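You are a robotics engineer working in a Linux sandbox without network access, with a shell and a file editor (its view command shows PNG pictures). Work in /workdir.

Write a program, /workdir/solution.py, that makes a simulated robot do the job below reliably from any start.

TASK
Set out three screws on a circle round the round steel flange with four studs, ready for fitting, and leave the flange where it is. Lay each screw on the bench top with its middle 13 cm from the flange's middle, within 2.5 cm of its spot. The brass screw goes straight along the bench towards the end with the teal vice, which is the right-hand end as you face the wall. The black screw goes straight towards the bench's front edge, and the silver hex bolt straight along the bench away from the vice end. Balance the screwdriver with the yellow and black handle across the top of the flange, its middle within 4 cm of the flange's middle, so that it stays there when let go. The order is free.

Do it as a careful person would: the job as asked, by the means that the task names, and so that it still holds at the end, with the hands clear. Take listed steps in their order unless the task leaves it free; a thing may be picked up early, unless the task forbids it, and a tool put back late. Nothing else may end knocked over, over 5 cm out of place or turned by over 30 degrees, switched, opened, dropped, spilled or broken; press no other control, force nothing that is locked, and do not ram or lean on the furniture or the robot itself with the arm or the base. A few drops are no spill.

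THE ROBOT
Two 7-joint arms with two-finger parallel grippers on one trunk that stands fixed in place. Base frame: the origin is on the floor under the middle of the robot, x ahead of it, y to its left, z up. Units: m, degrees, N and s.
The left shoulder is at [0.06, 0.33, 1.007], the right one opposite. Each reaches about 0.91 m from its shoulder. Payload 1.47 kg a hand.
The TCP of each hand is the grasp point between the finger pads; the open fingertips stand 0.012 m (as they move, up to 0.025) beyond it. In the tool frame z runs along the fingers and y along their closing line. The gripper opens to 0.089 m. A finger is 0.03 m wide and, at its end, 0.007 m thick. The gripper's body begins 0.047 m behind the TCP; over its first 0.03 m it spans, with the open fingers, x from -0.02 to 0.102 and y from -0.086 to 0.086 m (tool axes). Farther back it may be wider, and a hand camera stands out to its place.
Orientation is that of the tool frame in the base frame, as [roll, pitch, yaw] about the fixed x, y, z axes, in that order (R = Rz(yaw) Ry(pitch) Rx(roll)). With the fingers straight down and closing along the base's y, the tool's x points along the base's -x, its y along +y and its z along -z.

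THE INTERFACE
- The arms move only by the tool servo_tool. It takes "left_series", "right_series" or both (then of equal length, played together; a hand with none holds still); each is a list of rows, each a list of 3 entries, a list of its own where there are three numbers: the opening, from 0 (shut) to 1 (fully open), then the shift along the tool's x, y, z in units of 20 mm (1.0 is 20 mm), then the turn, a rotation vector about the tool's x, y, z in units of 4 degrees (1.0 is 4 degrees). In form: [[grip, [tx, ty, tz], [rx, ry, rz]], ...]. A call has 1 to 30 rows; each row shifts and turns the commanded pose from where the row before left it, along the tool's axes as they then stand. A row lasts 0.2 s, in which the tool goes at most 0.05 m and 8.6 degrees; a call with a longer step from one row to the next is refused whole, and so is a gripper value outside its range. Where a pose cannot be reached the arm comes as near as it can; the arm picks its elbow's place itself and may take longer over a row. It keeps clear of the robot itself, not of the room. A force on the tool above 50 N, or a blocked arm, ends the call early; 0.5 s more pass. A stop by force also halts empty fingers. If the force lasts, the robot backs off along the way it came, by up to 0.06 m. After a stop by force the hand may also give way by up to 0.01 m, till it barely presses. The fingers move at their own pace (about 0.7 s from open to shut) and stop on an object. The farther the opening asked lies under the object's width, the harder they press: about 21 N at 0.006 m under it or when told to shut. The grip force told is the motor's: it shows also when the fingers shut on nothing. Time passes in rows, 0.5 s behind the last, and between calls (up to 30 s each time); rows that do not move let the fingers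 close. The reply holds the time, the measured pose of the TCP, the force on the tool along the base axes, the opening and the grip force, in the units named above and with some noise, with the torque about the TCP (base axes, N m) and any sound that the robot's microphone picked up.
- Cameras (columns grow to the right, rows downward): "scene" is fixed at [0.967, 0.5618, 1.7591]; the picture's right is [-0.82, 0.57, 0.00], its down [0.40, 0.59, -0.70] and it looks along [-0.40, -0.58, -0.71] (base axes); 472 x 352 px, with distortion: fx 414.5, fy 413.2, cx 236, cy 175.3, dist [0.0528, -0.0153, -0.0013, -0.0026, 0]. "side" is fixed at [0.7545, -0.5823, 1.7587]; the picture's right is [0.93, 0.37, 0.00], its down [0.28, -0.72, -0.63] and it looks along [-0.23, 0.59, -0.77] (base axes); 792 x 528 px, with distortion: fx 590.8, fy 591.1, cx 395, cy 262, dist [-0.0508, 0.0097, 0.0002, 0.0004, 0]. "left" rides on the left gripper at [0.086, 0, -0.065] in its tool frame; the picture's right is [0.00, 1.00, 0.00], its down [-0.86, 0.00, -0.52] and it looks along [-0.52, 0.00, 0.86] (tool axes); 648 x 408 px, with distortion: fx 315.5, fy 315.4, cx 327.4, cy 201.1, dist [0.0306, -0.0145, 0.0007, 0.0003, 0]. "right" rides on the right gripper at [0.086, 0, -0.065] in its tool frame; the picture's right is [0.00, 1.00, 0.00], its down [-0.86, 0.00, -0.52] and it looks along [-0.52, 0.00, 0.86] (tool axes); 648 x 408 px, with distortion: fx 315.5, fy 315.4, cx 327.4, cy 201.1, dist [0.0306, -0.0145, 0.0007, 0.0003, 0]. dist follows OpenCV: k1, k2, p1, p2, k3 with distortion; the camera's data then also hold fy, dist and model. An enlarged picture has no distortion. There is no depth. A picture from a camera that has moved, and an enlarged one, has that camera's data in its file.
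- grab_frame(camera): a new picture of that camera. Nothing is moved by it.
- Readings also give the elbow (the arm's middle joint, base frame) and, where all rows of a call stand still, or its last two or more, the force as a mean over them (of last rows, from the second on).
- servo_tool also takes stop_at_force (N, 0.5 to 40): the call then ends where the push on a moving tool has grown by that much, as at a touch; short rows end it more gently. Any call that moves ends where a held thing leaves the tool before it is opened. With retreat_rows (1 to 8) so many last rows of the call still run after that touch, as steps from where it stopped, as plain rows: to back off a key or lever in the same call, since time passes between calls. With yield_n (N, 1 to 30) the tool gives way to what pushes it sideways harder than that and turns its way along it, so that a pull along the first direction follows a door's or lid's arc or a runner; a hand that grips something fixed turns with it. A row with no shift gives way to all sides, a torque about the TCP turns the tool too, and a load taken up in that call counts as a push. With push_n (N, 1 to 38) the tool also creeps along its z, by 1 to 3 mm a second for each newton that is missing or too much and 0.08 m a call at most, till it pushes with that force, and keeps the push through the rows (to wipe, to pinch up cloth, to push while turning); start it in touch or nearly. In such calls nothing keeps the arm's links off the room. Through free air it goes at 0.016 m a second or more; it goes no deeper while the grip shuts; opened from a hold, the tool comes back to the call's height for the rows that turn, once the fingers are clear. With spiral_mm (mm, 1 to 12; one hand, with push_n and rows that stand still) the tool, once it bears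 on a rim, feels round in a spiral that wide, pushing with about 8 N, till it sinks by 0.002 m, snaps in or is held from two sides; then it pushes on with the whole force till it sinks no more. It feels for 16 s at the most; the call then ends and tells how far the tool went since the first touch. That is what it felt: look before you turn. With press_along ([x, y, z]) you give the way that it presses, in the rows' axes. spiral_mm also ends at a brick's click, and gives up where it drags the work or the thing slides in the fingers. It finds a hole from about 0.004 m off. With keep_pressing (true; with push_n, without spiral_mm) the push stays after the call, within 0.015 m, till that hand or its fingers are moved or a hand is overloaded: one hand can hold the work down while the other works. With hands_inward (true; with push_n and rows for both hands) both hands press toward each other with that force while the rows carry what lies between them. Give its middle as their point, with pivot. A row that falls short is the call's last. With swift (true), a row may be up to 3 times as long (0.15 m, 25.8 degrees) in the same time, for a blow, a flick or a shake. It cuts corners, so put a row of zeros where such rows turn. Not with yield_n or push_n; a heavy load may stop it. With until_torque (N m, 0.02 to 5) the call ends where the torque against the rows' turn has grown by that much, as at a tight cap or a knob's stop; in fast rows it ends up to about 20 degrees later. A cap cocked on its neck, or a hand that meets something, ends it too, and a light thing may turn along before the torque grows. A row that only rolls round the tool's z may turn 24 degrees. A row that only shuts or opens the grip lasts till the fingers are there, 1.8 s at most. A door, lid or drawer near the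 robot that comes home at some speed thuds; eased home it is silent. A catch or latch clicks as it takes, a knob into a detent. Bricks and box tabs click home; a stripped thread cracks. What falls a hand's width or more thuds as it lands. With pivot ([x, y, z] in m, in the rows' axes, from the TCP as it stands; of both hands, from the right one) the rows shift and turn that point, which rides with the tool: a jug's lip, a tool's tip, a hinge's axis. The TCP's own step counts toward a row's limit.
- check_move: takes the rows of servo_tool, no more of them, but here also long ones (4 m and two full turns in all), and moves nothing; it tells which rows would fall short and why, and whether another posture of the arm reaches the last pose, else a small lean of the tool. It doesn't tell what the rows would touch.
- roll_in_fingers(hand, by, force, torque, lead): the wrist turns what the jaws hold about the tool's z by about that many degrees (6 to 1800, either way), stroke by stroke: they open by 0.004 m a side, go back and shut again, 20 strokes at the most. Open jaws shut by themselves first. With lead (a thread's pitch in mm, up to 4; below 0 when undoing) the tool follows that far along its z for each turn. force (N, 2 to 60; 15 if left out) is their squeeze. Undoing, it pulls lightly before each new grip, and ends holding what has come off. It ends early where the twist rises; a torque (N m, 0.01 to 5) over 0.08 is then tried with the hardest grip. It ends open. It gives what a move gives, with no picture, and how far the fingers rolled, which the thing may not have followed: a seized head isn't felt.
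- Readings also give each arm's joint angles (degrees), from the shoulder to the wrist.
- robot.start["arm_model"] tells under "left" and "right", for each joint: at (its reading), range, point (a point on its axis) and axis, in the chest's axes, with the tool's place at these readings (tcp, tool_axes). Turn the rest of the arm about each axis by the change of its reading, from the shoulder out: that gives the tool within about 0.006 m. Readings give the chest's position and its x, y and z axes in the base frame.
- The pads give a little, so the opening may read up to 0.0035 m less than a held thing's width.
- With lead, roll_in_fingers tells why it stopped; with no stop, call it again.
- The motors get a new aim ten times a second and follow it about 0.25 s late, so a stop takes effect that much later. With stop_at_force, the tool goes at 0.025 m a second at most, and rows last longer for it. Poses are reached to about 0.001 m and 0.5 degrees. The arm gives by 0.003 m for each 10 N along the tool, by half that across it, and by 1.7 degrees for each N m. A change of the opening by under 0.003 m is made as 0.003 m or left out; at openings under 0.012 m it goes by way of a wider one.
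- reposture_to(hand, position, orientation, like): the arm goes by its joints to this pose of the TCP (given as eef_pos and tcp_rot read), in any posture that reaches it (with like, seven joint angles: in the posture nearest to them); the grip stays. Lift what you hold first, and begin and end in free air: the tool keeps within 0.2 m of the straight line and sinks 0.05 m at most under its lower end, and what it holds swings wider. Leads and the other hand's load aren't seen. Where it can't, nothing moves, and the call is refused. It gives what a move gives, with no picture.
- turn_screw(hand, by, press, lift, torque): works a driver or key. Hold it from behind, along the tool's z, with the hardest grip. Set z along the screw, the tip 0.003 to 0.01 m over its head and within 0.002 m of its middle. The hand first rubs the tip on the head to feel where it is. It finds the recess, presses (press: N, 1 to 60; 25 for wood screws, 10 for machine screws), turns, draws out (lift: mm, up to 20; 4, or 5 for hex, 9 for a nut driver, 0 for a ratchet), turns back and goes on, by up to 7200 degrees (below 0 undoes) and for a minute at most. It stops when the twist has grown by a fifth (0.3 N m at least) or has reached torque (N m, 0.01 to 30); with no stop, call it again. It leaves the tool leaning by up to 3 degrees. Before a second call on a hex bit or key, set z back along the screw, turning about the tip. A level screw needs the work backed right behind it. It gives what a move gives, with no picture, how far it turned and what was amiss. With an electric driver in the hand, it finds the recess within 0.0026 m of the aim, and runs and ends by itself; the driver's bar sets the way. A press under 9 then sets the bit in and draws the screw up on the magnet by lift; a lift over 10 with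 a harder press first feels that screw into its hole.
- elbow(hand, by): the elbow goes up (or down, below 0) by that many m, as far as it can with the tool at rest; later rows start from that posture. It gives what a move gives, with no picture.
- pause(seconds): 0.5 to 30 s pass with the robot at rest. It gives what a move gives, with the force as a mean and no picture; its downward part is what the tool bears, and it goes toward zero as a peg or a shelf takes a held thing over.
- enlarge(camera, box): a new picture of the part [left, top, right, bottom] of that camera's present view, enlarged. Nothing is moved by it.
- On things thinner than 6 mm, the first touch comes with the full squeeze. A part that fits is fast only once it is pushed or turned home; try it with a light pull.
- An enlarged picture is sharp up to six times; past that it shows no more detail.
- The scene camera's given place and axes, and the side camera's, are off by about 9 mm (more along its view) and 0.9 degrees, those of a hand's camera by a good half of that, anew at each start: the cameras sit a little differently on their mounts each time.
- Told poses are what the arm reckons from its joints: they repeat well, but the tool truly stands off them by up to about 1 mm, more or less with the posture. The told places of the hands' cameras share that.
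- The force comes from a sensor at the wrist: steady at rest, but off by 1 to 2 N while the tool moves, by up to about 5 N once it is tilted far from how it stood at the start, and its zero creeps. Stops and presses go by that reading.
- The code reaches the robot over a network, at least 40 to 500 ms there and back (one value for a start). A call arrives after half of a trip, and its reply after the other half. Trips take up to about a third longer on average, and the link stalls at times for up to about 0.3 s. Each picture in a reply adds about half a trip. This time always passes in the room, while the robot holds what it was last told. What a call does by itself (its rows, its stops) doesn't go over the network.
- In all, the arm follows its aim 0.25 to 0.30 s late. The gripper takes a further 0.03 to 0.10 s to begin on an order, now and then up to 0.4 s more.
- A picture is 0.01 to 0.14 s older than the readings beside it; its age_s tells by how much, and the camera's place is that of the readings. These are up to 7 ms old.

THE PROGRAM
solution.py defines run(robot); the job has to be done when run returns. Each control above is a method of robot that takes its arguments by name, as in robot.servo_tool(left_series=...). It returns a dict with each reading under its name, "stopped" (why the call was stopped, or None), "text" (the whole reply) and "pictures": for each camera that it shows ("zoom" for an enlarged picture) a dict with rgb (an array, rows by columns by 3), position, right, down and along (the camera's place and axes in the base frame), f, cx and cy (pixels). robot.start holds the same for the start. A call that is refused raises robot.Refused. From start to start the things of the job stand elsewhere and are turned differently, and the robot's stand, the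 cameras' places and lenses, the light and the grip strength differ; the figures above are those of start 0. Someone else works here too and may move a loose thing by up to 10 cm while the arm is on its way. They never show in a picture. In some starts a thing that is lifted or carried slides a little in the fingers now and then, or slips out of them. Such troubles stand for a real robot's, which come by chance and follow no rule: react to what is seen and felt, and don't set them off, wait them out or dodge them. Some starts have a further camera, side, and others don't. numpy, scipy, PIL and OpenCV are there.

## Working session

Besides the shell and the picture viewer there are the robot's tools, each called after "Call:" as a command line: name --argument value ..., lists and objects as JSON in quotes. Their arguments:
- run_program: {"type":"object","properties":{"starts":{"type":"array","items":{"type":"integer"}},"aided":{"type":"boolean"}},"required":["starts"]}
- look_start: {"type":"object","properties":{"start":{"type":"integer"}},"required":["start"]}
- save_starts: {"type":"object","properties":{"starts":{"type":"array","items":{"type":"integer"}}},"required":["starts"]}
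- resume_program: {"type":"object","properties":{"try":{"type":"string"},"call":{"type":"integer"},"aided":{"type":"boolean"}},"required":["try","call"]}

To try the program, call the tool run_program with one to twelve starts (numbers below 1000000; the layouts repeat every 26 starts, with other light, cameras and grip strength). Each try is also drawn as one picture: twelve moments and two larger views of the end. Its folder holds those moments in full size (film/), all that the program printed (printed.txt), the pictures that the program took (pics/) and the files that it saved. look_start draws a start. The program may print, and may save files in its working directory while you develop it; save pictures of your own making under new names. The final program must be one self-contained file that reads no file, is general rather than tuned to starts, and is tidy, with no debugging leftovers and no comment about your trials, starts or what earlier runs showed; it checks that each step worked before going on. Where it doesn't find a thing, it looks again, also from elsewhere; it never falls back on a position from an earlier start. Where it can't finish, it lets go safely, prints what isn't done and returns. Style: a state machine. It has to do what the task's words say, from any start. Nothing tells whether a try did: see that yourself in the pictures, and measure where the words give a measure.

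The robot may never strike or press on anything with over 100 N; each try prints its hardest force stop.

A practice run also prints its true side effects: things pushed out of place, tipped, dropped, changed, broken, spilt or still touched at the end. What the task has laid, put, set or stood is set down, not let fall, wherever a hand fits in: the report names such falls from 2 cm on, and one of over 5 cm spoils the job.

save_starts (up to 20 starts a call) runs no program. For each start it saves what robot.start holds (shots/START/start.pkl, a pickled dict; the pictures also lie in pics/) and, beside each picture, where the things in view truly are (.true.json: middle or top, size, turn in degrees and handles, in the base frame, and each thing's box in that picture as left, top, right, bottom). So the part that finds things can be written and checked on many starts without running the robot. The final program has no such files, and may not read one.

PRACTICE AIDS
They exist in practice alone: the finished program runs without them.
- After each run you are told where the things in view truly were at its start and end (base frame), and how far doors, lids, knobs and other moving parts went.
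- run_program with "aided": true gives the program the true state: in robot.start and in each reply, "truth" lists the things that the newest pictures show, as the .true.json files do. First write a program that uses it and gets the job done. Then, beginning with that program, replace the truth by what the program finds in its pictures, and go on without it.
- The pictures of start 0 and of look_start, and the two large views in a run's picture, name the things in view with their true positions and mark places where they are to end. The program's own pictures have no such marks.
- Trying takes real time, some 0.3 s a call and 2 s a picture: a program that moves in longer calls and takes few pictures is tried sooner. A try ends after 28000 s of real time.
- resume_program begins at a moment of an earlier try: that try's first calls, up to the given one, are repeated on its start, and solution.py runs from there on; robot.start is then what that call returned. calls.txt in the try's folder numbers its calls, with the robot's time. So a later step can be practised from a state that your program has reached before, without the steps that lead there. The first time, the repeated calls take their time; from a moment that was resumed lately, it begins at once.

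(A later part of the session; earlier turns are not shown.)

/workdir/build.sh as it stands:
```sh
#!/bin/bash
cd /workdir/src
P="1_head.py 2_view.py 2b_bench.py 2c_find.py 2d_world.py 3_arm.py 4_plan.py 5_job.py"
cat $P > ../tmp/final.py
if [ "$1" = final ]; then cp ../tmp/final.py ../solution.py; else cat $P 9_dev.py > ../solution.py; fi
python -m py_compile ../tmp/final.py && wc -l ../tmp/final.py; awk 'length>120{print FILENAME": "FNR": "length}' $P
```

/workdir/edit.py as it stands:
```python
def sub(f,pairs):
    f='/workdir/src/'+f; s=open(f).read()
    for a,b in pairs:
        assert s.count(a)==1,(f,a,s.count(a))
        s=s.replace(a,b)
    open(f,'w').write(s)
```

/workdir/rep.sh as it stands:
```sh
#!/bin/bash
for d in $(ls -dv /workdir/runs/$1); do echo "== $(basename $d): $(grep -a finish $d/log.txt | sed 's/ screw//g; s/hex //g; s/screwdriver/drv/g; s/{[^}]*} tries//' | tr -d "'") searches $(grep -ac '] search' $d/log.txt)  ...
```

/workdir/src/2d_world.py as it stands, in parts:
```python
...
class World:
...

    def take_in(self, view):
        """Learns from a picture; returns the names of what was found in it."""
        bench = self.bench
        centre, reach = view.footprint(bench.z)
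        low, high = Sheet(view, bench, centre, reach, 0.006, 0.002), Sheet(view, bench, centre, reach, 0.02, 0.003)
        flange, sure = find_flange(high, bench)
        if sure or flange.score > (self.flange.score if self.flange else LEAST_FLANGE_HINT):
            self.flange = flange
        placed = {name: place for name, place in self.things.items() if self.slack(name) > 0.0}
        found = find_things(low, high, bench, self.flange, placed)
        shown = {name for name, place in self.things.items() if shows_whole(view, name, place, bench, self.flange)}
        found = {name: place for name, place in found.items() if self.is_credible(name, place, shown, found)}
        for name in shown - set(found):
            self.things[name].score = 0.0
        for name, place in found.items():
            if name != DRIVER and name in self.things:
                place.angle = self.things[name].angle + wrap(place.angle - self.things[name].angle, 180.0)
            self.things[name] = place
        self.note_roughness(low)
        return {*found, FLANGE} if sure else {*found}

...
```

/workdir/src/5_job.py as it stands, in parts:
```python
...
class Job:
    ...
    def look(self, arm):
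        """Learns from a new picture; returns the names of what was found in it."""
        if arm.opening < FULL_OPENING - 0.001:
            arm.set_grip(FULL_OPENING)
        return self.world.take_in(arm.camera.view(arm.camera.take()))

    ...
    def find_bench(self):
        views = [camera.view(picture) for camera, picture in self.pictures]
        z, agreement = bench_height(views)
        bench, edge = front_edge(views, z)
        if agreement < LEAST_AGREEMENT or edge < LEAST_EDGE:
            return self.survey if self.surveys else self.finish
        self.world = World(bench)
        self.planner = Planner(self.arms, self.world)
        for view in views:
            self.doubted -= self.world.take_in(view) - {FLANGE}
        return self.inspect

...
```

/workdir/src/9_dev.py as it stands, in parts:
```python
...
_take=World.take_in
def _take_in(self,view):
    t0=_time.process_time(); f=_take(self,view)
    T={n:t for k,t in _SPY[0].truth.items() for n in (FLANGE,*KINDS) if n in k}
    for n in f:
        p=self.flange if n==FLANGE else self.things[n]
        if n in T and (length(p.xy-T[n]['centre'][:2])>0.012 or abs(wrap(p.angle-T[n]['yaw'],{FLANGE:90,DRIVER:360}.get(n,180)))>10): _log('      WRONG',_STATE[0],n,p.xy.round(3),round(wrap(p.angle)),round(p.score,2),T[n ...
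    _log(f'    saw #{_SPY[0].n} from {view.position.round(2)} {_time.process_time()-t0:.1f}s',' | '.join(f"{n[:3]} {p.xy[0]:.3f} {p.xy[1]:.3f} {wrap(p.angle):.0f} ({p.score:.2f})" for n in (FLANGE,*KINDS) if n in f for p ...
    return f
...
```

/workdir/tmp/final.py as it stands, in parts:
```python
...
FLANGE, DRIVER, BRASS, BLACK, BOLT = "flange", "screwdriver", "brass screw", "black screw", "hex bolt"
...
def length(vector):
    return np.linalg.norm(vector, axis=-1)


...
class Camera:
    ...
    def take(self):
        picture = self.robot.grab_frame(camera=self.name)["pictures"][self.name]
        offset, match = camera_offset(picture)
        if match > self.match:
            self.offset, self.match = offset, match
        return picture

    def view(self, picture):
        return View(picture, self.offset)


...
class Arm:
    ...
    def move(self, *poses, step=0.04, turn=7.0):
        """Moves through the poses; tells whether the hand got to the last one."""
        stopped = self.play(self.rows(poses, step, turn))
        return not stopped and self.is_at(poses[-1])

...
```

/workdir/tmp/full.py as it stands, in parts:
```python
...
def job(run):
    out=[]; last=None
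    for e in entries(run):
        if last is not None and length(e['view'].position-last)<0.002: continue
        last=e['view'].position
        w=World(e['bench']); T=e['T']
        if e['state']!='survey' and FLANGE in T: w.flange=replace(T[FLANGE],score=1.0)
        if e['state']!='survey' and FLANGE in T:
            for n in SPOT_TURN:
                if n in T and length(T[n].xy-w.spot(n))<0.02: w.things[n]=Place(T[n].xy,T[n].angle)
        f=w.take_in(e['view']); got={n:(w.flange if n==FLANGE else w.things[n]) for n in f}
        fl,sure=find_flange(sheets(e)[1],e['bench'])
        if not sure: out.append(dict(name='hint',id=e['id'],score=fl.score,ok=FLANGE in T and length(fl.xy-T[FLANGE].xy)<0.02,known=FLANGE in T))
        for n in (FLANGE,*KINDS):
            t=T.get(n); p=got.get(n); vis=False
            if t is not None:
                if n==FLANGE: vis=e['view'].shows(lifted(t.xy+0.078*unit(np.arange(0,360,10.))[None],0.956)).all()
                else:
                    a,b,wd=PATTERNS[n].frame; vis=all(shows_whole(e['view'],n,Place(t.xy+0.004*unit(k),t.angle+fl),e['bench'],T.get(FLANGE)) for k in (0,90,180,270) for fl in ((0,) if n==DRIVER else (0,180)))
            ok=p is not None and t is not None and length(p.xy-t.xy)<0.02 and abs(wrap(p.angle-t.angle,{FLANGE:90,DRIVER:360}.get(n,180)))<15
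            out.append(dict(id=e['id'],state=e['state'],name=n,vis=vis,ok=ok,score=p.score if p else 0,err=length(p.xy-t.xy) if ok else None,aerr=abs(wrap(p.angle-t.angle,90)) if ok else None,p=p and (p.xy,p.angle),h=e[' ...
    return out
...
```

```bash
cd /workdir; python - <<'E'
from edit import sub
sub('2d_world.py',[
('''    def take_in(self, view):
''','''    def take_in(self, view, flange_wanted):
'''),
('''            self.flange = flange
        placed''','''            # A chance sighting is less exact than a look at the flange, so it counts only if it shows a move.
            if flange_wanted or length(flange.xy - self.flange.xy) > 0.025:
                self.flange = flange
        placed'''),
])
sub('5_job.py',[
("self.world.take_in(arm.camera.view(arm.camera.take()))","self.world.take_in(arm.camera.view(arm.camera.take()), FLANGE in self.doubted)"),
("self.world.take_in(view) - {FLANGE}","self.world.take_in(view, True) - {FLANGE}"),
])
sub('9_dev.py',[("def _take_in(self,view):","def _take_in(self,view,w=True):"),("f=_take(self,view)","f=_take(self,view,w)")])
E
sed -i "s/w.take_in(e\['view'\])/w.take_in(e['view'],True)/" tmp/full.py; ./build.sh; cd tmp; time python full.py '010_* 011_*'
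```

```text
1233 ../tmp/final.py
== flange: visible 140 pct [0.58 0.61 0.69 0.75 0.9 ] err [ 2.3  4.7 14.6] aim err [0. 0. 0.]
   low : 011_110#97s=0.57 011_110#95s=0.58 011_119#74s=0.58 011_116#86s=0.59 011_106#105s=0.61 010_96#88s=0.61 011_109#81s=0.61 011_109#83s=0.61 010_96#90s=0.62 011_107#109s=0.63
   false(0): 
== brass screw: visible 157 pct [0.88 1.01 1.12 1.17 1.27] err [2.6 5.3 6.4] aim err [1.6 2.7 2.9]
   low : 011_110#6s=0.83 011_110#8s=0.87 011_110#27s=0.89 010_85#2s=0.90 010_85#19a=0.96 010_102#6s=0.99 010_78#6s=0.99 010_97#21a=1.01 011_107#17a=1.01 010_97#2s=1.01
   false(0): 
== black screw: visible 157 pct [0.91 1.01 1.14 1.22 1.43] err [3.  6.1 9.6] aim err [1.7 6.1 6.6]
   low : 011_119#74s=0.81 011_105#78s=0.90 011_119#59s=0.92 010_77#30a=0.96 011_119#43s=0.98 011_106#105s=0.98 011_110#97s=0.99 011_110#95s=1.00 011_106#107s=1.01 011_105#58s=1.02
   false(6): 010_102#4s=0.78 011_110#4s=0.60 011_116#10s=0.56 011_110#65a=0.52 011_106#4s=0.51 010_96#2s=0.42
== hex bolt: visible 133 pct [0.67 0.83 1.04 1.14 1.32] err [ 5.1  8.9 12.7] aim err [1.9 4.9 8. ]
   low : 010_102#4s=0.00 010_77#10s=0.65 010_77#2s=0.70 010_97#18s=0.71 010_77#46a=0.76 011_114#2s=0.80 011_105#2s=0.81 011_117#49a=0.84 011_115#6s=0.85 011_112#6s=0.85
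   false(14): 011_106#25s=0.59 011_107#44s=0.58 010_85#14s=0.57 011_107#29s=0.56 010_97#16s=0.55 011_106#40s=0.55 011_107#10s=0.53 010_102#4s=0.52 010_97#14s=0.52 010_85#2s=0.47
== screwdriver: visible 111 pct [0.79 0.89 1.14 1.3  1.44] err [ 2.7  6.2 11.9] aim err [2.4 4.5 4.7]
   low : 011_109#48a=0.68 011_106#105s=0.79 011_119#4s=0.85 011_105#61a=0.87 011_109#66s=0.88 011_106#107s=0.88 010_96#73s=0.89 011_115#2s=0.91 010_96#76a=0.96 011_115#60a=1.00
   false(1): 011_105#4s=0.98
hints true [0.19 0.3  0.39 0.45 0.73] false [('011_109#6', np.float64(0.43)), ('010_87#6', np.float64(0.42)), ('011_105#6', np.float64(0.4)), ('010_78#6', np.float64(0.33)), ('011_108#8', np.float64(0.29)), ('010_102#63', np.float64(0.28))]
real	2m13.408s
user	4m21.453s
sys	0m1.112s
```

Call:
run_program --starts '[137,144,149,150,151,152,153,146,147,130,141,155]' --aided true

```text
start 137: the program ran to its end; ended at 151 s after 79 calls; force stops 0; side effects: none; picture: runs/012_start137/film.png
truly, at the start (base frame, m): eighty millimetre brass screw middle [0.547, 0.183, 0.947], turned -135.0 degrees; window workbench top [0.318, 0.742, 0.94], turned -135.0 degrees; eighty millimetre black screw middle [0.41, 0.32, 0.947], turned -135.0 degrees; sixty millimetre hex bolt middle [0.106, 0.587, 0.948], turned -135.0 degrees; flat screwdriver middle [0.248, 0.855, 0.955], turned 115.0 degrees; blank flange middle [0.317, 0.53, 0.955], turned -135.0 degrees; tape measure middle [0.789, 0.413, 0.978], turned -135.0 degrees
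truly, at the end (base frame, m): eighty millimetre brass screw middle [0.413, 0.436, 0.946], turned -165.0 degrees; window workbench top [0.318, 0.742, 0.94], turned -135.0 degrees; eighty millimetre black screw middle [0.227, 0.442, 0.946], turned 175.0 degrees; sixty millimetre hex bolt middle [0.227, 0.623, 0.948], turned -115.0 degrees; flat screwdriver middle [0.329, 0.541, 0.971], turned 46.0 degrees; blank flange middle [0.317, 0.53, 0.955], turned -135.0 degrees
truly, parts that move: vice handle turns from 0 (shut) to 4800 (open) degrees: 1920 at the start, 1920 to 1920 on the way, 1920 at the end

start 144: the program ran to its end; ended at 227 s after 115 calls; force stops 0; side effects: none; picture: runs/012_start144/film.png
truly, at the start (base frame, m): eighty millimetre brass screw middle [0.251, -0.61, 0.947], turned 135.0 degrees; window workbench top [0.707, -0.424, 0.94], turned 135.0 degrees; eighty millimetre black screw middle [0.289, -0.514, 0.947], turned 135.0 degrees; sixty millimetre hex bolt middle [0.527, -0.292, 0.948], turned 135.0 degrees; flat screwdriver middle [0.824, -0.129, 0.955], turned -87.0 degrees; blank flange middle [0.488, -0.584, 0.955], turned 135.0 degrees
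truly, at the end (base frame, m): eighty millimetre brass screw middle [0.393, -0.678, 0.946], turned 136.0 degrees; window workbench top [0.707, -0.424, 0.94], turned 135.0 degrees; eighty millimetre black screw middle [0.395, -0.492, 0.947], turned -174.0 degrees; sixty millimetre hex bolt middle [0.575, -0.488, 0.948], turned 166.0 degrees; flat screwdriver middle [0.481, -0.576, 0.971], turned 134.0 degrees; blank flange middle [0.488, -0.584, 0.955], turned 135.0 degrees; tape measure middle [0.421, -0.852, 0.978], turned 135.0 degrees

start 149: the program ran to its end; ended at 156 s after 83 calls; force stops 0; side effects: none; picture: runs/012_start149/film.png
truly, at the start (base frame, m): eighty millimetre brass screw middle [0.587, 0.163, 0.947], turned -135.0 degrees; window workbench top [0.354, 0.707, 0.94], turned -135.0 degrees; eighty millimetre black screw middle [0.504, 0.257, 0.947], turned -135.0 degrees; sixty millimetre hex bolt middle [0.16, 0.583, 0.948], turned -135.0 degrees; flat screwdriver middle [0.363, 0.745, 0.955], turned -106.0 degrees; blank flange middle [0.549, 0.504, 0.955], turned -135.0 degrees
truly, at the end (base frame, m): eighty millimetre brass screw middle [0.639, 0.417, 0.946], turned -165.0 degrees; window workbench top [0.354, 0.707, 0.94], turned -135.0 degrees; eighty millimetre black screw middle [0.457, 0.417, 0.946], turned 175.0 degrees; sixty millimetre hex bolt middle [0.453, 0.595, 0.948], turned -145.0 degrees; flat screwdriver middle [0.54, 0.495, 0.971], turned -134.0 degrees; blank flange middle [0.549, 0.504, 0.955], turned -135.0 degrees

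start 150: the program ran to its end; ended at 168 s after 82 calls; force stops 0; side effects: none; picture: runs/012_start150/film.png
truly, at the start (base frame, m): eighty millimetre brass screw middle [0.521, -0.32, 0.947], turned 180.0 degrees; window workbench top [0.75, 0.25, 0.94], turned 180.0 degrees; eighty millimetre black screw middle [0.502, -0.154, 0.947], turned 180.0 degrees; sixty millimetre hex bolt middle [0.489, 0.225, 0.948], turned 180.0 degrees; flat screwdriver middle [0.711, 0.574, 0.955], turned 124.0 degrees; blank flange middle [0.744, 0.214, 0.955], turned 180.0 degrees
truly, at the end (base frame, m): eighty millimetre brass screw middle [0.746, 0.082, 0.947], turned -150.0 degrees; window workbench top [0.75, 0.25, 0.94], turned 180.0 degrees; eighty millimetre black screw middle [0.613, 0.211, 0.946], turned 130.0 degrees; sixty millimetre hex bolt middle [0.745, 0.344, 0.948], turned -180.0 degrees; flat screwdriver middle [0.75, 0.227, 0.971], turned 89.0 degrees; blank flange middle [0.744, 0.214, 0.955], turned 180.0 degrees

start 151: the program ran to its end; ended at 192 s after 104 calls; force stops 0; side effects: none; picture: runs/012_start151/film.png
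truly, at the start (base frame, m): eighty millimetre brass screw middle [0.54, -0.265, 0.947], turned 180.0 degrees; window workbench top [0.75, 0.3, 0.94], turned 180.0 degrees; eighty millimetre black screw middle [0.526, -0.181, 0.947], turned 180.0 degrees; sixty millimetre hex bolt middle [0.535, 0.162, 0.948], turned 180.0 degrees; flat screwdriver middle [0.588, 0.253, 0.955], turned 166.0 degrees; blank flange middle [0.731, -0.061, 0.955], turned 180.0 degrees
truly, at the end (base frame, m): eighty millimetre brass screw middle [0.733, -0.186, 0.946], turned -170.0 degrees; window workbench top [0.75, 0.3, 0.94], turned 180.0 degrees; eighty millimetre black screw middle [0.6, -0.06, 0.946], turned -130.0 degrees; sixty millimetre hex bolt middle [0.734, 0.076, 0.947], turned 161.0 degrees; flat screwdriver middle [0.716, -0.062, 0.971], turned -180.0 degrees; blank flange middle [0.731, -0.061, 0.955], turned 180.0 degrees
truly, parts that move: vice jaw slides from 0 (shut) to 80 (open) mm: 32 at the start, 32 to 32 on the way, 32 at the end

start 152: the program ran to its end; ended at 226 s after 96 calls; force stops 0; side effects: none; picture: runs/012_start152/film.png
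truly, at the start (base frame, m): eighty millimetre brass screw middle [0.62, -0.443, 0.947], turned 180.0 degrees; window workbench top [0.85, 0.2, 0.94], turned 180.0 degrees; eighty millimetre black screw middle [0.594, -0.316, 0.947], turned 180.0 degrees; sixty millimetre hex bolt middle [0.612, 0.0, 0.948], turned 180.0 degrees; flat screwdriver middle [0.662, 0.232, 0.955], turned 162.0 degrees; blank flange middle [0.786, -0.256, 0.955], turned 180.0 degrees; vice handle middle [0.521, -0.97, 0.988], turned to 1920.0 degrees (shut 0.0, open 4800.0)
truly, at the end (base frame, m): eighty millimetre brass screw middle [0.786, -0.38, 0.946], turned 180.0 degrees; window workbench top [0.85, 0.2, 0.94], turned 180.0 degrees; eighty millimetre black screw middle [0.658, -0.254, 0.947], turned -130.0 degrees; sixty millimetre hex bolt middle [0.789, -0.121, 0.948], turned -159.0 degrees; flat screwdriver middle [0.805, -0.253, 0.971], turned 0.0 degrees; blank flange middle [0.786, -0.256, 0.955], turned 180.0 degrees
truly, parts that move: vice handle turns from 0 (shut) to 4800 (open) degrees: 1920 at the start, 1920 to 1920 on the way, 1920 at the end

start 153: the program ran to its end; ended at 220 s after 107 calls; force stops 0; side effects: none; picture: runs/012_start153/film.png
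truly, at the start (base frame, m): eighty millimetre brass screw middle [0.559, -0.391, 0.947], turned 180.0 degrees; window workbench top [0.75, 0.25, 0.94], turned 180.0 degrees; eighty millimetre black screw middle [0.527, -0.231, 0.947], turned 180.0 degrees; sixty millimetre hex bolt middle [0.526, 0.072, 0.948], turned 180.0 degrees; flat screwdriver middle [0.551, 0.326, 0.955], turned -122.0 degrees; blank flange middle [0.825, -0.039, 0.955], turned 180.0 degrees; vice handle middle [0.421, -0.92, 0.988], turned to 1920.0 degrees (shut 0.0, open 4800.0); vice jaw middle [0.497, -0.92, 1.024], slid to 0.032 (shut 0.0, open 0.08)
truly, at the end (base frame, m): eighty millimetre brass screw middle [0.825, -0.166, 0.946], turned -171.0 degrees; window workbench top [0.75, 0.25, 0.94], turned 180.0 degrees; eighty millimetre black screw middle [0.692, -0.035, 0.946], turned -130.0 degrees; sixty millimetre hex bolt middle [0.828, 0.095, 0.947], turned 159.0 degrees; flat screwdriver middle [0.838, -0.038, 0.971], turned 0.0 degrees; blank flange middle [0.825, -0.039, 0.955], turned 180.0 degrees
truly, parts that move: vice handle turns from 0 (shut) to 4800 (open) degrees: 1920 at the start, 1920 to 1920 on the way, 1920 at the end; vice jaw slides from 0 (shut) to 80 (open) mm: 32 at the start, 32 to 32 on the way, 32 at the end

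start 146: the program ran to its end; ended at 199 s after 95 calls; force stops 0; side effects: none; picture: runs/012_start146/film.png
truly, at the start (base frame, m): eighty millimetre brass screw middle [0.651, -0.4, 0.947], turned 180.0 degrees; window workbench top [0.85, 0.25, 0.94], turned 180.0 degrees; eighty millimetre black screw middle [0.651, -0.306, 0.947], turned 180.0 degrees; sixty millimetre hex bolt middle [0.63, -0.011, 0.948], turned 180.0 degrees; flat screwdriver middle [0.632, 0.403, 0.955], turned 128.0 degrees; blank flange middle [0.791, -0.206, 0.955], turned 180.0 degrees
truly, at the end (base frame, m): eighty millimetre brass screw middle [0.795, -0.339, 0.946], turned -179.0 degrees; window workbench top [0.85, 0.25, 0.94], turned 180.0 degrees; eighty millimetre black screw middle [0.665, -0.205, 0.946], turned -130.0 degrees; sixty millimetre hex bolt middle [0.795, -0.076, 0.948], turned -160.0 degrees; flat screwdriver middle [0.807, -0.205, 0.971], turned 0.0 degrees; blank flange middle [0.791, -0.206, 0.955], turned 180.0 degrees

start 147: the program ran to its end; ended at 143 s after 75 calls; force stops 0; side effects: none; picture: runs/012_start147/film.png
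truly, at the start (base frame, m): eighty millimetre brass screw middle [0.527, -0.333, 0.947], turned 180.0 degrees; window workbench top [0.75, 0.2, 0.94], turned 180.0 degrees; eighty millimetre black screw middle [0.545, -0.134, 0.947], turned 180.0 degrees; sixty millimetre hex bolt middle [0.527, 0.139, 0.948], turned 180.0 degrees; flat screwdriver middle [0.631, 0.454, 0.955], turned 60.0 degrees; blank flange middle [0.697, -0.014, 0.955], turned 180.0 degrees
truly, at the end (base frame, m): eighty millimetre brass screw middle [0.699, -0.142, 0.947], turned -161.0 degrees; window workbench top [0.75, 0.2, 0.94], turned 180.0 degrees; eighty millimetre black screw middle [0.565, -0.009, 0.946], turned -130.0 degrees; sixty millimetre hex bolt middle [0.697, 0.119, 0.948], turned 160.0 degrees; flat screwdriver middle [0.714, -0.013, 0.971], turned 0.0 degrees; blank flange middle [0.697, -0.014, 0.955], turned 180.0 degrees

start 130: the program ran to its end; ended at 170 s after 82 calls; force stops 0; side effects: none; picture: runs/012_start130/film.png
truly, at the start (base frame, m): eighty millimetre brass screw middle [0.563, -0.318, 0.947], turned 180.0 degrees; window workbench top [0.8, 0.2, 0.94], turned 180.0 degrees; eighty millimetre black screw middle [0.544, -0.228, 0.947], turned 180.0 degrees; sixty millimetre hex bolt middle [0.538, 0.065, 0.948], turned 180.0 degrees; flat screwdriver middle [0.512, 0.286, 0.955], turned 91.0 degrees; blank flange middle [0.858, 0.046, 0.955], turned 180.0 degrees
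truly, at the end (base frame, m): eighty millimetre brass screw middle [0.855, -0.08, 0.946], turned -161.0 degrees; window workbench top [0.8, 0.2, 0.94], turned 180.0 degrees; eighty millimetre black screw middle [0.728, 0.048, 0.947], turned -130.0 degrees; sixty millimetre hex bolt middle [0.859, 0.176, 0.948], turned 170.0 degrees; flat screwdriver middle [0.869, 0.049, 0.971], turned 1.0 degrees; blank flange middle [0.858, 0.046, 0.955], turned 180.0 degrees

start 141: the program ran to its end; ended at 181 s after 92 calls; force stops 0; side effects: none; picture: runs/012_start141/film.png
truly, at the start (base frame, m): eighty millimetre brass screw middle [0.579, -0.423, 0.947], turned 180.0 degrees; window workbench top [0.8, 0.2, 0.94], turned 180.0 degrees; eighty millimetre black screw middle [0.563, -0.282, 0.947], turned 180.0 degrees; sixty millimetre hex bolt middle [0.584, 0.064, 0.948], turned 180.0 degrees; flat screwdriver middle [0.54, 0.272, 0.955], turned -85.0 degrees; blank flange middle [0.825, -0.197, 0.955], turned 180.0 degrees; vice handle middle [0.471, -0.97, 0.988], turned to 1920.0 degrees (shut 0.0, open 4800.0); vice jaw middle [0.547, -0.97, 1.024], slid to 0.032 (shut 0.0, open 0.08)
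truly, at the end (base frame, m): eighty millimetre brass screw middle [0.825, -0.325, 0.947], turned -180.0 degrees; window workbench top [0.8, 0.2, 0.94], turned 180.0 degrees; eighty millimetre black screw middle [0.695, -0.195, 0.947], turned -130.0 degrees; sixty millimetre hex bolt middle [0.827, -0.064, 0.948], turned -160.0 degrees; flat screwdriver middle [0.839, -0.195, 0.971], turned 1.0 degrees; blank flange middle [0.825, -0.197, 0.955], turned 180.0 degrees
truly, parts that move: vice handle turns from 0 (shut) to 4800 (open) degrees: 1920 at the start, 1920 to 1920 on the way, 1920 at the end; vice jaw slides from 0 (shut) to 80 (open) mm: 32 at the start, 32 to 32 on the way, 32 at the end

start 155: the program ran to its end; ended at 158 s after 79 calls; force stops 0; side effects: none; picture: runs/012_start155/film.png
truly, at the start (base frame, m): eighty millimetre brass screw middle [0.522, -0.313, 0.947], turned 180.0 degrees; window workbench top [0.75, 0.25, 0.94], turned -180.0 degrees; eighty millimetre black screw middle [0.501, -0.132, 0.947], turned 180.0 degrees; sixty millimetre hex bolt middle [0.484, 0.201, 0.948], turned -180.0 degrees; flat screwdriver middle [0.494, 0.623, 0.955], turned 82.0 degrees; blank flange middle [0.674, 0.092, 0.955], turned 180.0 degrees
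truly, at the end (base frame, m): eighty millimetre brass screw middle [0.678, -0.041, 0.946], turned -150.0 degrees; window workbench top [0.75, 0.25, 0.94], turned -180.0 degrees; eighty millimetre black screw middle [0.548, 0.09, 0.946], turned -130.0 degrees; sixty millimetre hex bolt middle [0.674, 0.222, 0.948], turned 169.0 degrees; flat screwdriver middle [0.691, 0.089, 0.971], turned -2.0 degrees; blank flange middle [0.674, 0.092, 0.955], turned -180.0 degrees
```

```bash
cd /workdir; ./rep.sh '012_*' | grep -v "check:"
```

```text
== 012_start130: [166s #81] finish  {brass: 1, black: 1, bolt: 1, drv: 2} searches 7 RESULT bra 5 bla 2 hex 1 scr 11 z 0.971
== 012_start137: [149s #78] finish  {brass: 1, black: 1, bolt: 1, drv: 1} searches 9 RESULT bra 5 bla 4 hex 2 scr 16 z 0.971
== 012_start141: [177s #91] finish  {brass: 1, black: 1, bolt: 1, drv: 2} searches 8 RESULT bra 2 bla 2 hex 4 scr 14 z 0.971
== 012_start144: [224s #114] finish  {brass: 1, black: 1, bolt: 1, drv: 3} searches 12 RESULT bra 4 bla 1 hex 6 scr 11 z 0.971
      STOPPED stopped in row 3 (right hand): the held thing left the tool; the commanded pose is now the measured one
== 012_start146: [194s #94] finish  {brass: 1, black: 1, bolt: 1, drv: 2} searches 8 RESULT bra 5 bla 4 hex 4 scr 16 z 0.971
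== 012_start147: [139s #74] finish  {brass: 1, black: 1, bolt: 1, drv: 1} searches 6 RESULT bra 3 bla 5 hex 3 scr 17 z 0.971
== 012_start149: [154s #82] finish  {brass: 1, black: 1, bolt: 1, drv: 1} searches 10 RESULT bra 5 bla 5 hex 4 scr 13 z 0.971
== 012_start150: [164s #81] finish  {brass: 1, black: 1, bolt: 1, drv: 1} searches 6 RESULT bra 3 bla 3 hex 1 scr 14 z 0.971
== 012_start151: [187s #103] finish  {brass: 1, black: 3, bolt: 1, drv: 2} searches 12 RESULT bra 5 bla 1 hex 8 scr 15 z 0.971
      WRONG find_bench hex bolt [0.535 0.175] -6 0.8 [0.535, 0.162, 0.948] 180.0
      WRONG search hex bolt [0.549 0.156] 10 0.92 [0.535, 0.162, 0.948] 180.0
      WRONG search hex bolt [0.548 0.156] 6 0.95 [0.535, 0.162, 0.948] 180.0
      WRONG search hex bolt [0.548 0.156] 6 0.91 [0.535, 0.162, 0.948] 180.0
      STOPPED stopped in row 4 (left hand): the held thing left the tool; the commanded pose is now the measured one
== 012_start152: [221s #95] finish  {brass: 1, black: 1, bolt: 1, drv: 2} searches 8 RESULT bra 6 bla 3 hex 6 scr 19 z 0.971
== 012_start153: [215s #106] finish  {brass: 1, black: 1, bolt: 1, drv: 3} searches 10 RESULT bra 3 bla 5 hex 5 scr 13 z 0.971
      STOPPED stopped in row 4 (right hand): the held thing left the tool; the commanded pose is now the measured one
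== 012_start155: [154s #78] finish  {brass: 1, black: 1, bolt: 1, drv: 1} searches 7 RESULT bra 5 bla 4 hex 0 scr 17 z 0.971
```

```bash
cd /workdir; cut -c1-200 runs/012_start151/log.txt | sed -n '1,75p' | grep -av "^\[.*\(set_down\|let_go\)"; echo; grep -aA40 "approach screwd" runs/012_start144/log.txt | grep -aE "approach|truth|carry|STOPPED|withdraw" | cut -c1-160
```

```text
[0s #0] survey 
[18s #8] find_bench 
    saw #8 from [0.6  0.25 1.32] 0.5s hex 0.542 0.164 3 (0.92) | scr 0.589 0.255 166 (1.42)
      WRONG find_bench hex bolt [0.535 0.175] -6 0.8 [0.535, 0.162, 0.948] 180.0
    saw #8 from [0.42 0.49 1.32] 1.0s hex 0.535 0.175 -6 (0.80)
    saw #8 from [ 0.6  -0.25  1.32] 0.8s fla 0.731 -0.066 0 (0.78) | bra 0.540 -0.267 179 (0.95) | bla 0.527 -0.185 -180 (0.72)
    saw #8 from [ 0.42 -0.49  1.32] 1.0s bra 0.541 -0.271 -179 (1.14) | bla 0.527 -0.189 -177 (0.92)
    Bench(z=np.float64(0.9406000000000002), angle=np.float64(0.0), edge=np.float64(0.424)) [(array([-0.0035,  0.0022, -0.002 ]), np.float64(0.56)), (array([0., 0., 0.]), 0.45)]
[18s #8] search flange
      WRONG search hex bolt [0.549 0.156] 10 0.92 [0.535, 0.162, 0.948] 180.0
    saw #10 from [ 0.72 -0.07  1.25] 0.9s fla 0.734 -0.060 0 (0.87) | hex 0.549 0.156 10 (0.92)
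[28s #11] approach brass screw right at 0.0 facing 180.0 tilt 20.0 roll 0.0 -> [ 0.734 -0.19 ] 190 final True
[33s #12] aim 
    saw #13 from [ 0.59 -0.27  1.13] 0.4s bra 0.542 -0.265 179 (1.08)
    saw #14 from [ 0.59 -0.27  1.14] 0.4s bra 0.542 -0.265 179 (1.09)
[33s #14] grasp 
[46s #19] carry open 0.0072 h 0.016 z 0.9401
      truth 46.8 servo brass screw [0.54, -0.264, 0.947] -> [0.54, -0.264, 0.963] 179.0 3
      truth 49.4 servo brass screw [0.54, -0.264, 0.963] -> [0.734, -0.189, 0.962] -170.0 3
      truth 52.3 servo brass screw [0.734, -0.189, 0.962] -> [0.734, -0.189, 0.947] -170.0 3
[54s #23] withdraw open 0.0168 dz 0.0005 at [ 0.735 -0.19 ]
[55s #24] search flange
      WRONG search hex bolt [0.548 0.156] 6 0.95 [0.535, 0.162, 0.948] 180.0
    saw #26 from [ 0.72 -0.06  1.25] 1.0s fla 0.734 -0.060 0 (0.86) | bra 0.735 -0.186 -170 (1.19) | hex 0.548 0.156 6 (0.95)
[57s #27] approach black screw right at 0.0 facing 180.0 tilt 15.0 roll 0.0 -> [ 0.604 -0.06 ] 230 final True
[61s #28] aim 
    saw #29 from [ 0.59 -0.18  1.13] 0.3s 
[61s #29] search black screw
    saw #31 from [ 0.54 -0.18  1.25] 0.5s bla 0.530 -0.181 179 (0.90)
[64s #32] approach black screw right at 0.0 facing 180.0 tilt 15.0 roll 0.0 -> [ 0.604 -0.06 ] 230 final True
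[66s #33] aim 
    saw #34 from [ 0.59 -0.18  1.13] 0.3s 
[66s #34] search black screw
    saw #36 from [ 0.54 -0.17  1.25] 0.4s bla 0.529 -0.181 179 (0.88)
[69s #37] approach black screw right at 0.0 facing 180.0 tilt 15.0 roll 0.0 -> [ 0.604 -0.06 ] 230 final True
[72s #38] aim 
    saw #39 from [ 0.59 -0.18  1.13] 0.3s 
[72s #39] grasp 
[83s #44] carry open 0.0072 h 0.016 z 0.9403
      truth 84.1 servo black screw [0.526, -0.18, 0.947] -> [0.526, -0.18, 0.962] 179.0 7
      truth 87.2 servo black screw [0.526, -0.18, 0.962] -> [0.602, -0.061, 0.963] -130.0 8
      truth 90.1 servo black screw [0.602, -0.061, 0.963] -> [0.602, -0.062, 0.947] -130.0 8
[92s #48] withdraw open 0.0168 dz 0.0003 at [ 0.604 -0.06 ]
[93s #49] search flange
      WRONG search hex bolt [0.548 0.156] 6 0.91 [0.535, 0.162, 0.948] 180.0
    saw #51 from [ 0.72 -0.06  1.25] 0.5s fla 0.735 -0.060 0 (0.84) | bra 0.735 -0.186 -170 (1.21) | bla 0.606 -0.060 -130 (1.02) | hex 0.548 0.156 6 (0.91)
[100s #53] approach hex bolt left at 0.0 facing 0.0 tilt 25.0 roll 0.0 -> [0.735 0.07 ] 340 final True
[103s #54] aim 
    saw #55 from [0.58 0.16 1.14] 0.8s hex 0.538 0.161 -1 (1.16)
    saw #56 from [0.58 0.16 1.14] 0.8s hex 0.538 0.161 -1 (1.17)
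[103s #56] grasp 
[116s #61] carry open 0.0092 h 0.016 z 0.9407
      truth 117.2 servo re hex bolt [0.535, 0.162, 0.949] -> [0.535, 0.162, 0.963] 180.0 3
      truth 119.8 servo re hex bolt [0.535, 0.162, 0.963] -> [0.732, 0.071, 0.964] 161.0 3
      truth 122.7 servo re hex bolt [0.732, 0.071, 0.964] -> [0.733, 0.071, 0.95] 161.0 3
      truth 124.1 servo re hex bolt [0.733, 0.071, 0.95] -> [0.734, 0.076, 0.947] 161.0 30
[124s #65] withdraw open 0.0192 dz 0.0017 at [0.736 0.07 ]
[126s #66] search flange
    saw #68 from [ 0.69 -0.03  1.25] 0.7s fla 0.733 -0.061 0 (0.80) | bra 0.735 -0.186 -170 (1.24) | bla 0.603 -0.061 -129 (0.81)
[128s #68] search hex bolt
    saw #70 from [0.72 0.08 1.25] 0.4s fla 0.733 -0.061 0 (0.80) | bra 0.734 -0.183 -170 (1.34) | bla 0.605 -0.058 -129 (0.98) | hex 0.737 0.075 -17 (1.06)
[130s #71] approach screwdriver left at -0.045 facing 180.0 tilt 45.0 roll 0.0 -> [ 0.719 -0.061] 180 final True
[134s #72] aim 
    saw #73 from [0.61 0.25 1.15] 0.5s hex 0.732 0.080 -19 (1.02) | scr 0.591 0.252 166 (1.36)
[134s #73] grasp 
[145s #78] carry open 0.0336 h 0.042 z 0.9404
      STOPPED stopped in row 4 (left hand): the held thing left the tool; the commanded pose is now the measured one
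[146s #79] withdraw open 0.0 dz 0.0419 at [0.591 0.252]
[148s #80] search flange

[113s #60] approach screwdriver right at 0.028 facing 180.0 tilt 15.0 roll -30.0 -> [ 0.665 -0.197] 196 final False
[137s #70] carry open 0.0051 h 0.016 z 0.9391
      truth 138.0 servo screwdriver [0.825, -0.129, 0.956] -> [0.818, -0.129, 0.963] -90.0 11
      STOPPED stopped in row 3 (right hand): the held thing left the tool; the commanded pose is now the measured one
      truth 139.1 servo screwdriver [0.818, -0.129, 0.963] -> [0.819, -0.131, 0.955] -89.0 0
[139s #72] withdraw open 0.0 dz 0.0162 at [ 0.794 -0.14 ]
[150s #78] approach screwdriver right at 0.028 facing 180.0 tilt 15.0 roll -30.0 -> [ 0.664 -0.197] 196 final False
[174s #88] carry open 0.0061 h 0.016 z 0.9389
      truth 175.1 servo screwdriver [0.82, -0.131, 0.955] -> [0.81, -0.131, 0.969] -89.0 0
      truth 178.8 servo screwdriver [0.81, -0.131, 0.969] -> [0.669, -0.2, 0.971] -164.0 0
      truth 182.0 servo screwdriver [0.669, -0.2, 0.971] -> [0.671, -0.204, 0.955] -163.0 2
[183s #92] withdraw open 0.0157 dz -0.0002 at [ 0.666 -0.202]
[192s #98] approach screwdriver right at -0.045 facing 180.0 tilt 15.0 roll 0.0 -> [ 0.477 -0.572] 134 final True
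[208s #105] carry open 0.0326 h 0.042 z 0.9410
      truth 209.4 servo screwdriver [0.671, -0.204, 0.955] -> [0.671, -0.204, 0.998] -163.0 0
      truth 213.9 servo screwdriver [0.671, -0.204, 0.998] -> [0.48, -0.576, 0.999] 134.0 1
      truth 218.0 servo screwdriver [0.48, -0.576, 0.999] -> [0.481, -0.576, 0.972] 134.0 0
[219s #109] withdraw open 0.0429 dz -0.0001 at [ 0.477 -0.572]
```

```bash
cd /workdir; cat tmp/pics.py | head -20; python tmp/pics.py 012_start151:6,26,29,31; cat tmp/dbg.py | head -40; cat tmp/common.py
```

```text
import sys; sys.path.insert(0,'/workdir')
import pickle,cv2,numpy as np
from mont import mont
ims=[]
for a in sys.argv[1:]:
    run,ns=a.split(':'); ns=[int(n) for n in ns.split(',')] if ns else None
    for e in pickle.load(open(f'/workdir/runs/{run}/log.pkl','rb')):
        if ns is None or e['n'] in ns:
            im=np.ascontiguousarray(cv2.imdecode(e['pic']['rgb'],1)[...,::-1]); cv2.putText(im,f"{run}#{e['n']} {e['cam']} {e['state']}",(5,18),0,0.6,(0,255,0),2); ims.append(im)
c=2 if len(ims)<=6 else 3
while len(ims)%c: ims.append(np.zeros_like(ims[0]))
o=np.vstack([np.hstack(ims[i:i+c]) for i in range(0,len(ims),c)])
if o.shape[1]>1500: o=cv2.resize(o,None,fx=1500/o.shape[1],fy=1500/o.shape[1],interpolation=cv2.INTER_AREA)
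cv2.imwrite('/workdir/tmp/a.png',o)
from common import *
ims=[]
for a in sys.argv[1:]:
    i,n=a.split(':'); n={'d':DRIVER,'k':BLACK,'h':BOLT,'b':BRASS}[n]; e=get(i); t=e['T'][n]
    z=middle_height(n,t,e['bench'],e['T'].get(FLANGE))
    s=Sheet(e['view'],e['bench'],t.xy,0.13,z-0.94,0.001)
    p=s.best(PATTERNS[n].score,grid(t.xy,0.008,0.001).reshape(-1,2),t.angle+np.array([-3,0,3,177,180,183]))
    low,high=sheets(e); sh=high if n==DRIVER else low; pl=sh.marked(PATTERNS[n].layer,PATTERNS[n].spread)
    print(a,'at truth',p,'marked',len(pl),'nearest',length(pl-t.xy).min() if len(pl) else None, best_match(n,sh,e['bench'],None,np.zeros((0,3))))
    col,_=e['view'].sample(lifted(s.points,z),0.001)
    row=[np.clip(np.exp(col)-10,0,255).astype(np.uint8)[...,::-1]]+[np.repeat(np.clip(s.layers[l]*255,0,255).astype(np.uint8)[...,None],3,2) for l in ('busy','black','brassy','yellow')]
    ims.append(np.hstack(row))
cv2.imwrite('/workdir/tmp/a.png',np.vstack(ims))
import os; os.environ['OMP_NUM_THREADS']='1'; os.environ['OPENBLAS_NUM_THREADS']='1'
import sys,time,itertools,random; sys.path.insert(0,'/workdir')
from data import *
cv2.setNumThreads(1)
exec(''.join(open('/workdir/src/'+f).read() for f in ('1_head.py','2_view.py','2b_bench.py','2c_find.py','2d_world.py')))
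np.set_printoptions(suppress=True,linewidth=200)
def entries(pat):
    """hand pictures with open fingers, calibrated views, true bench"""
    for run,es in itertools.groupby(runs(pat),lambda e:e['run']):
        es=[e for e in es if e['cam'] in('left','right')]
        cf=f'/workdir/runs/{run}/cal.pkl'
        if not os.path.exists(cf):
            cal={}
            for h in('left','right'):
                fits=[camera_offset(e['pic']) for e in es if e['cam']==h and e['read'][h+'_opening']>0.088]
                o,q=max(fits,key=lambda f:f[1]) if fits else (0,0); cal[h]=o if q>0.45 else np.zeros(3)
            pickle.dump(cal,open(cf,'wb'))
        cal=pickle.load(open(cf,'rb'))
        for e in es:
            if e['read'][e['cam']+'_opening']<0.088: continue
            t=e['truth']['workbench']; a=wrap(t['yaw']+180)
            e['bench']=Bench(0.94,a,np.array(t['top'][:2])@unit(a)-0.326); e['view']=View(e['pic'],cal[e['cam']])
            e['T']={n:Place(np.array(t['centre'][:2]),t['yaw']) for n,t in e['truth'].items() if n in (FLANGE,*KINDS)}
            yield e
def run_names(pat): return [f.split('/')[-2] for f in sorted(sum([glob.glob(f'/workdir/runs/{p}/log.pkl') for p in pat.split()],[]))]
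def get(i):
    r=i.split('#')[0].replace('_','_start'); return next(e for e in entries(r) if e['id']==i)
def sheets(e):
    c,r=e['view'].footprint(0.94); return Sheet(e['view'],e['bench'],c,r,0.006,0.002),Sheet(e['view'],e['bench'],c,r,0.02,0.003)
```

View /workdir/tmp/a.png

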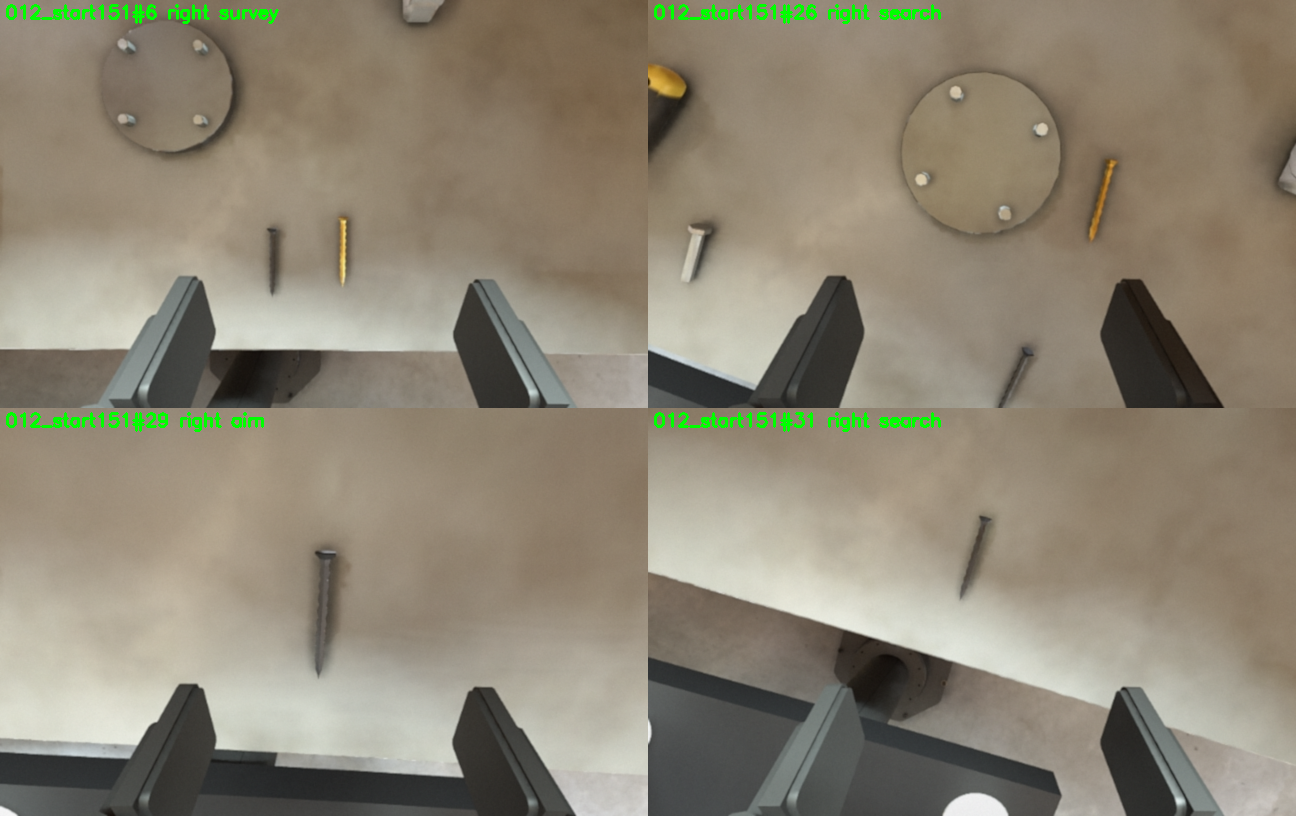

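```bash
cd /workdir/tmp; python dbg.py '012_151#29:k' '012_151#31:k' '012_151#6:k' '012_151#68:k'; time python full.py '012_*'
```

```text
012_151#29:k at truth Place(xy=array([ 0.529, -0.182]), angle=np.float64(180.0), score=0.5879956483840942) marked 201 nearest 0.0008705474763033101 Place(xy=array([ 0.52928419, -0.1816377 ]), angle=np.float64(179.0), score=0.5912135243415833)
012_151#31:k at truth Place(xy=array([ 0.53 , -0.181]), angle=np.float64(180.0), score=0.8914002776145935) marked 280 nearest 0.001220174873154598 Place(xy=array([ 0.52983982, -0.18133601]), angle=np.float64(179.0), score=0.9010298848152161)
012_151#6:k at truth Place(xy=array([ 0.531, -0.182]), angle=np.float64(180.0), score=0.7106019258499146) marked 1146 nearest 0.0007145841901825178 Place(xy=array([ 0.53093297, -0.18198735]), angle=np.float64(180.0), score=0.7138189077377319)
012_151#68:k at truth Place(xy=array([ 0.603, -0.061]), angle=np.float64(-130.0), score=0.7978072166442871) marked 985 nearest 0.0013376749637814289 Place(xy=array([ 0.60326287, -0.06085603]), angle=np.float64(231.5), score=0.8105989694595337)
== flange: visible 84 pct [0.6  0.64 0.69 0.77 0.87] err [1.8 4.1 5.7] aim err [0. 0. 0.]
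   low : 012_150#79s=0.56 012_147#72s=0.61 012_149#80s=0.61 012_149#82s=0.62 012_146#92s=0.63 012_150#2s=0.64 012_151#103s=0.65 012_130#79s=0.65 012_155#76s=0.65 012_137#76s=0.66
   false(0): 
== brass screw: visible 83 pct [0.96 1.   1.1  1.17 1.27] err [ 2.1  4.6 12.5] aim err [1.2 2.2 2.3]
   low : 012_137#2s=0.95 012_151#6s=0.96 012_149#2s=0.99 012_155#6s=1.00 012_149#21a=1.00 012_151#8s=1.01 012_137#19a=1.01 012_152#13a=1.01 012_146#13a=1.02 012_155#14a=1.02
   false(0): 
== black screw: visible 98 pct [0.   0.77 1.13 1.24 1.39] err [ 1.9  6.4 12.7] aim err [1.2 3.9 6.4]
   low : 012_151#29a=0.00 012_151#34a=0.00 012_151#39a=0.00 012_151#6s=0.71 012_151#99s=0.75 012_130#79s=0.78 012_130#59s=0.82 012_151#103s=0.85 012_130#81s=0.87 012_151#8s=0.87
   false(5): 012_130#62a=0.47 012_144#97s=0.46 012_152#2s=0.45 012_147#4s=0.43 012_146#4s=0.43
== hex bolt: visible 78 pct [0.   0.81 0.97 1.1  1.39] err [ 3.4 12.3 15.1] aim err [2.7 6.9 7. ]
   low : 012_155#26s=0.00 012_155#43s=0.00 012_155#10s=0.76 012_155#2s=0.80 012_151#4s=0.81 012_141#2s=0.85 012_155#47a=0.87 012_155#76s=0.89 012_146#2s=0.89 012_151#51s=0.91
   false(9): 012_151#29a=0.78 012_151#34a=0.78 012_151#39a=0.76 012_149#16s=0.61 012_137#12s=0.56 012_137#2s=0.54 012_153#4s=0.53 012_152#4s=0.49 012_149#14s=0.49
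== screwdriver: visible 58 pct [1.08 1.16 1.31 1.36 1.46] err [2.5 5.6 7.9] aim err [2.  5.6 6.7]
   low : 012_141#59a=1.02 012_130#4s=1.13 012_137#76s=1.16 012_153#89s=1.16 012_147#2s=1.17 012_153#92a=1.19 012_130#2s=1.20 012_152#93s=1.23 012_153#2s=1.23 012_152#77s=1.23
   false(0): 
hints true [0.2  0.23 0.38 0.5  0.6 ] false [('012_153#2', np.float64(0.43)), ('012_152#61', np.float64(0.3)), ('012_153#74', np.float64(0.29)), ('012_130#4', np.float64(0.26)), ('012_153#89', np.float64(0.26)), ('012_137#64', np.float64(0.25))]
real	1m13.329s
user	2m21.770s
sys	0m0.914s
```

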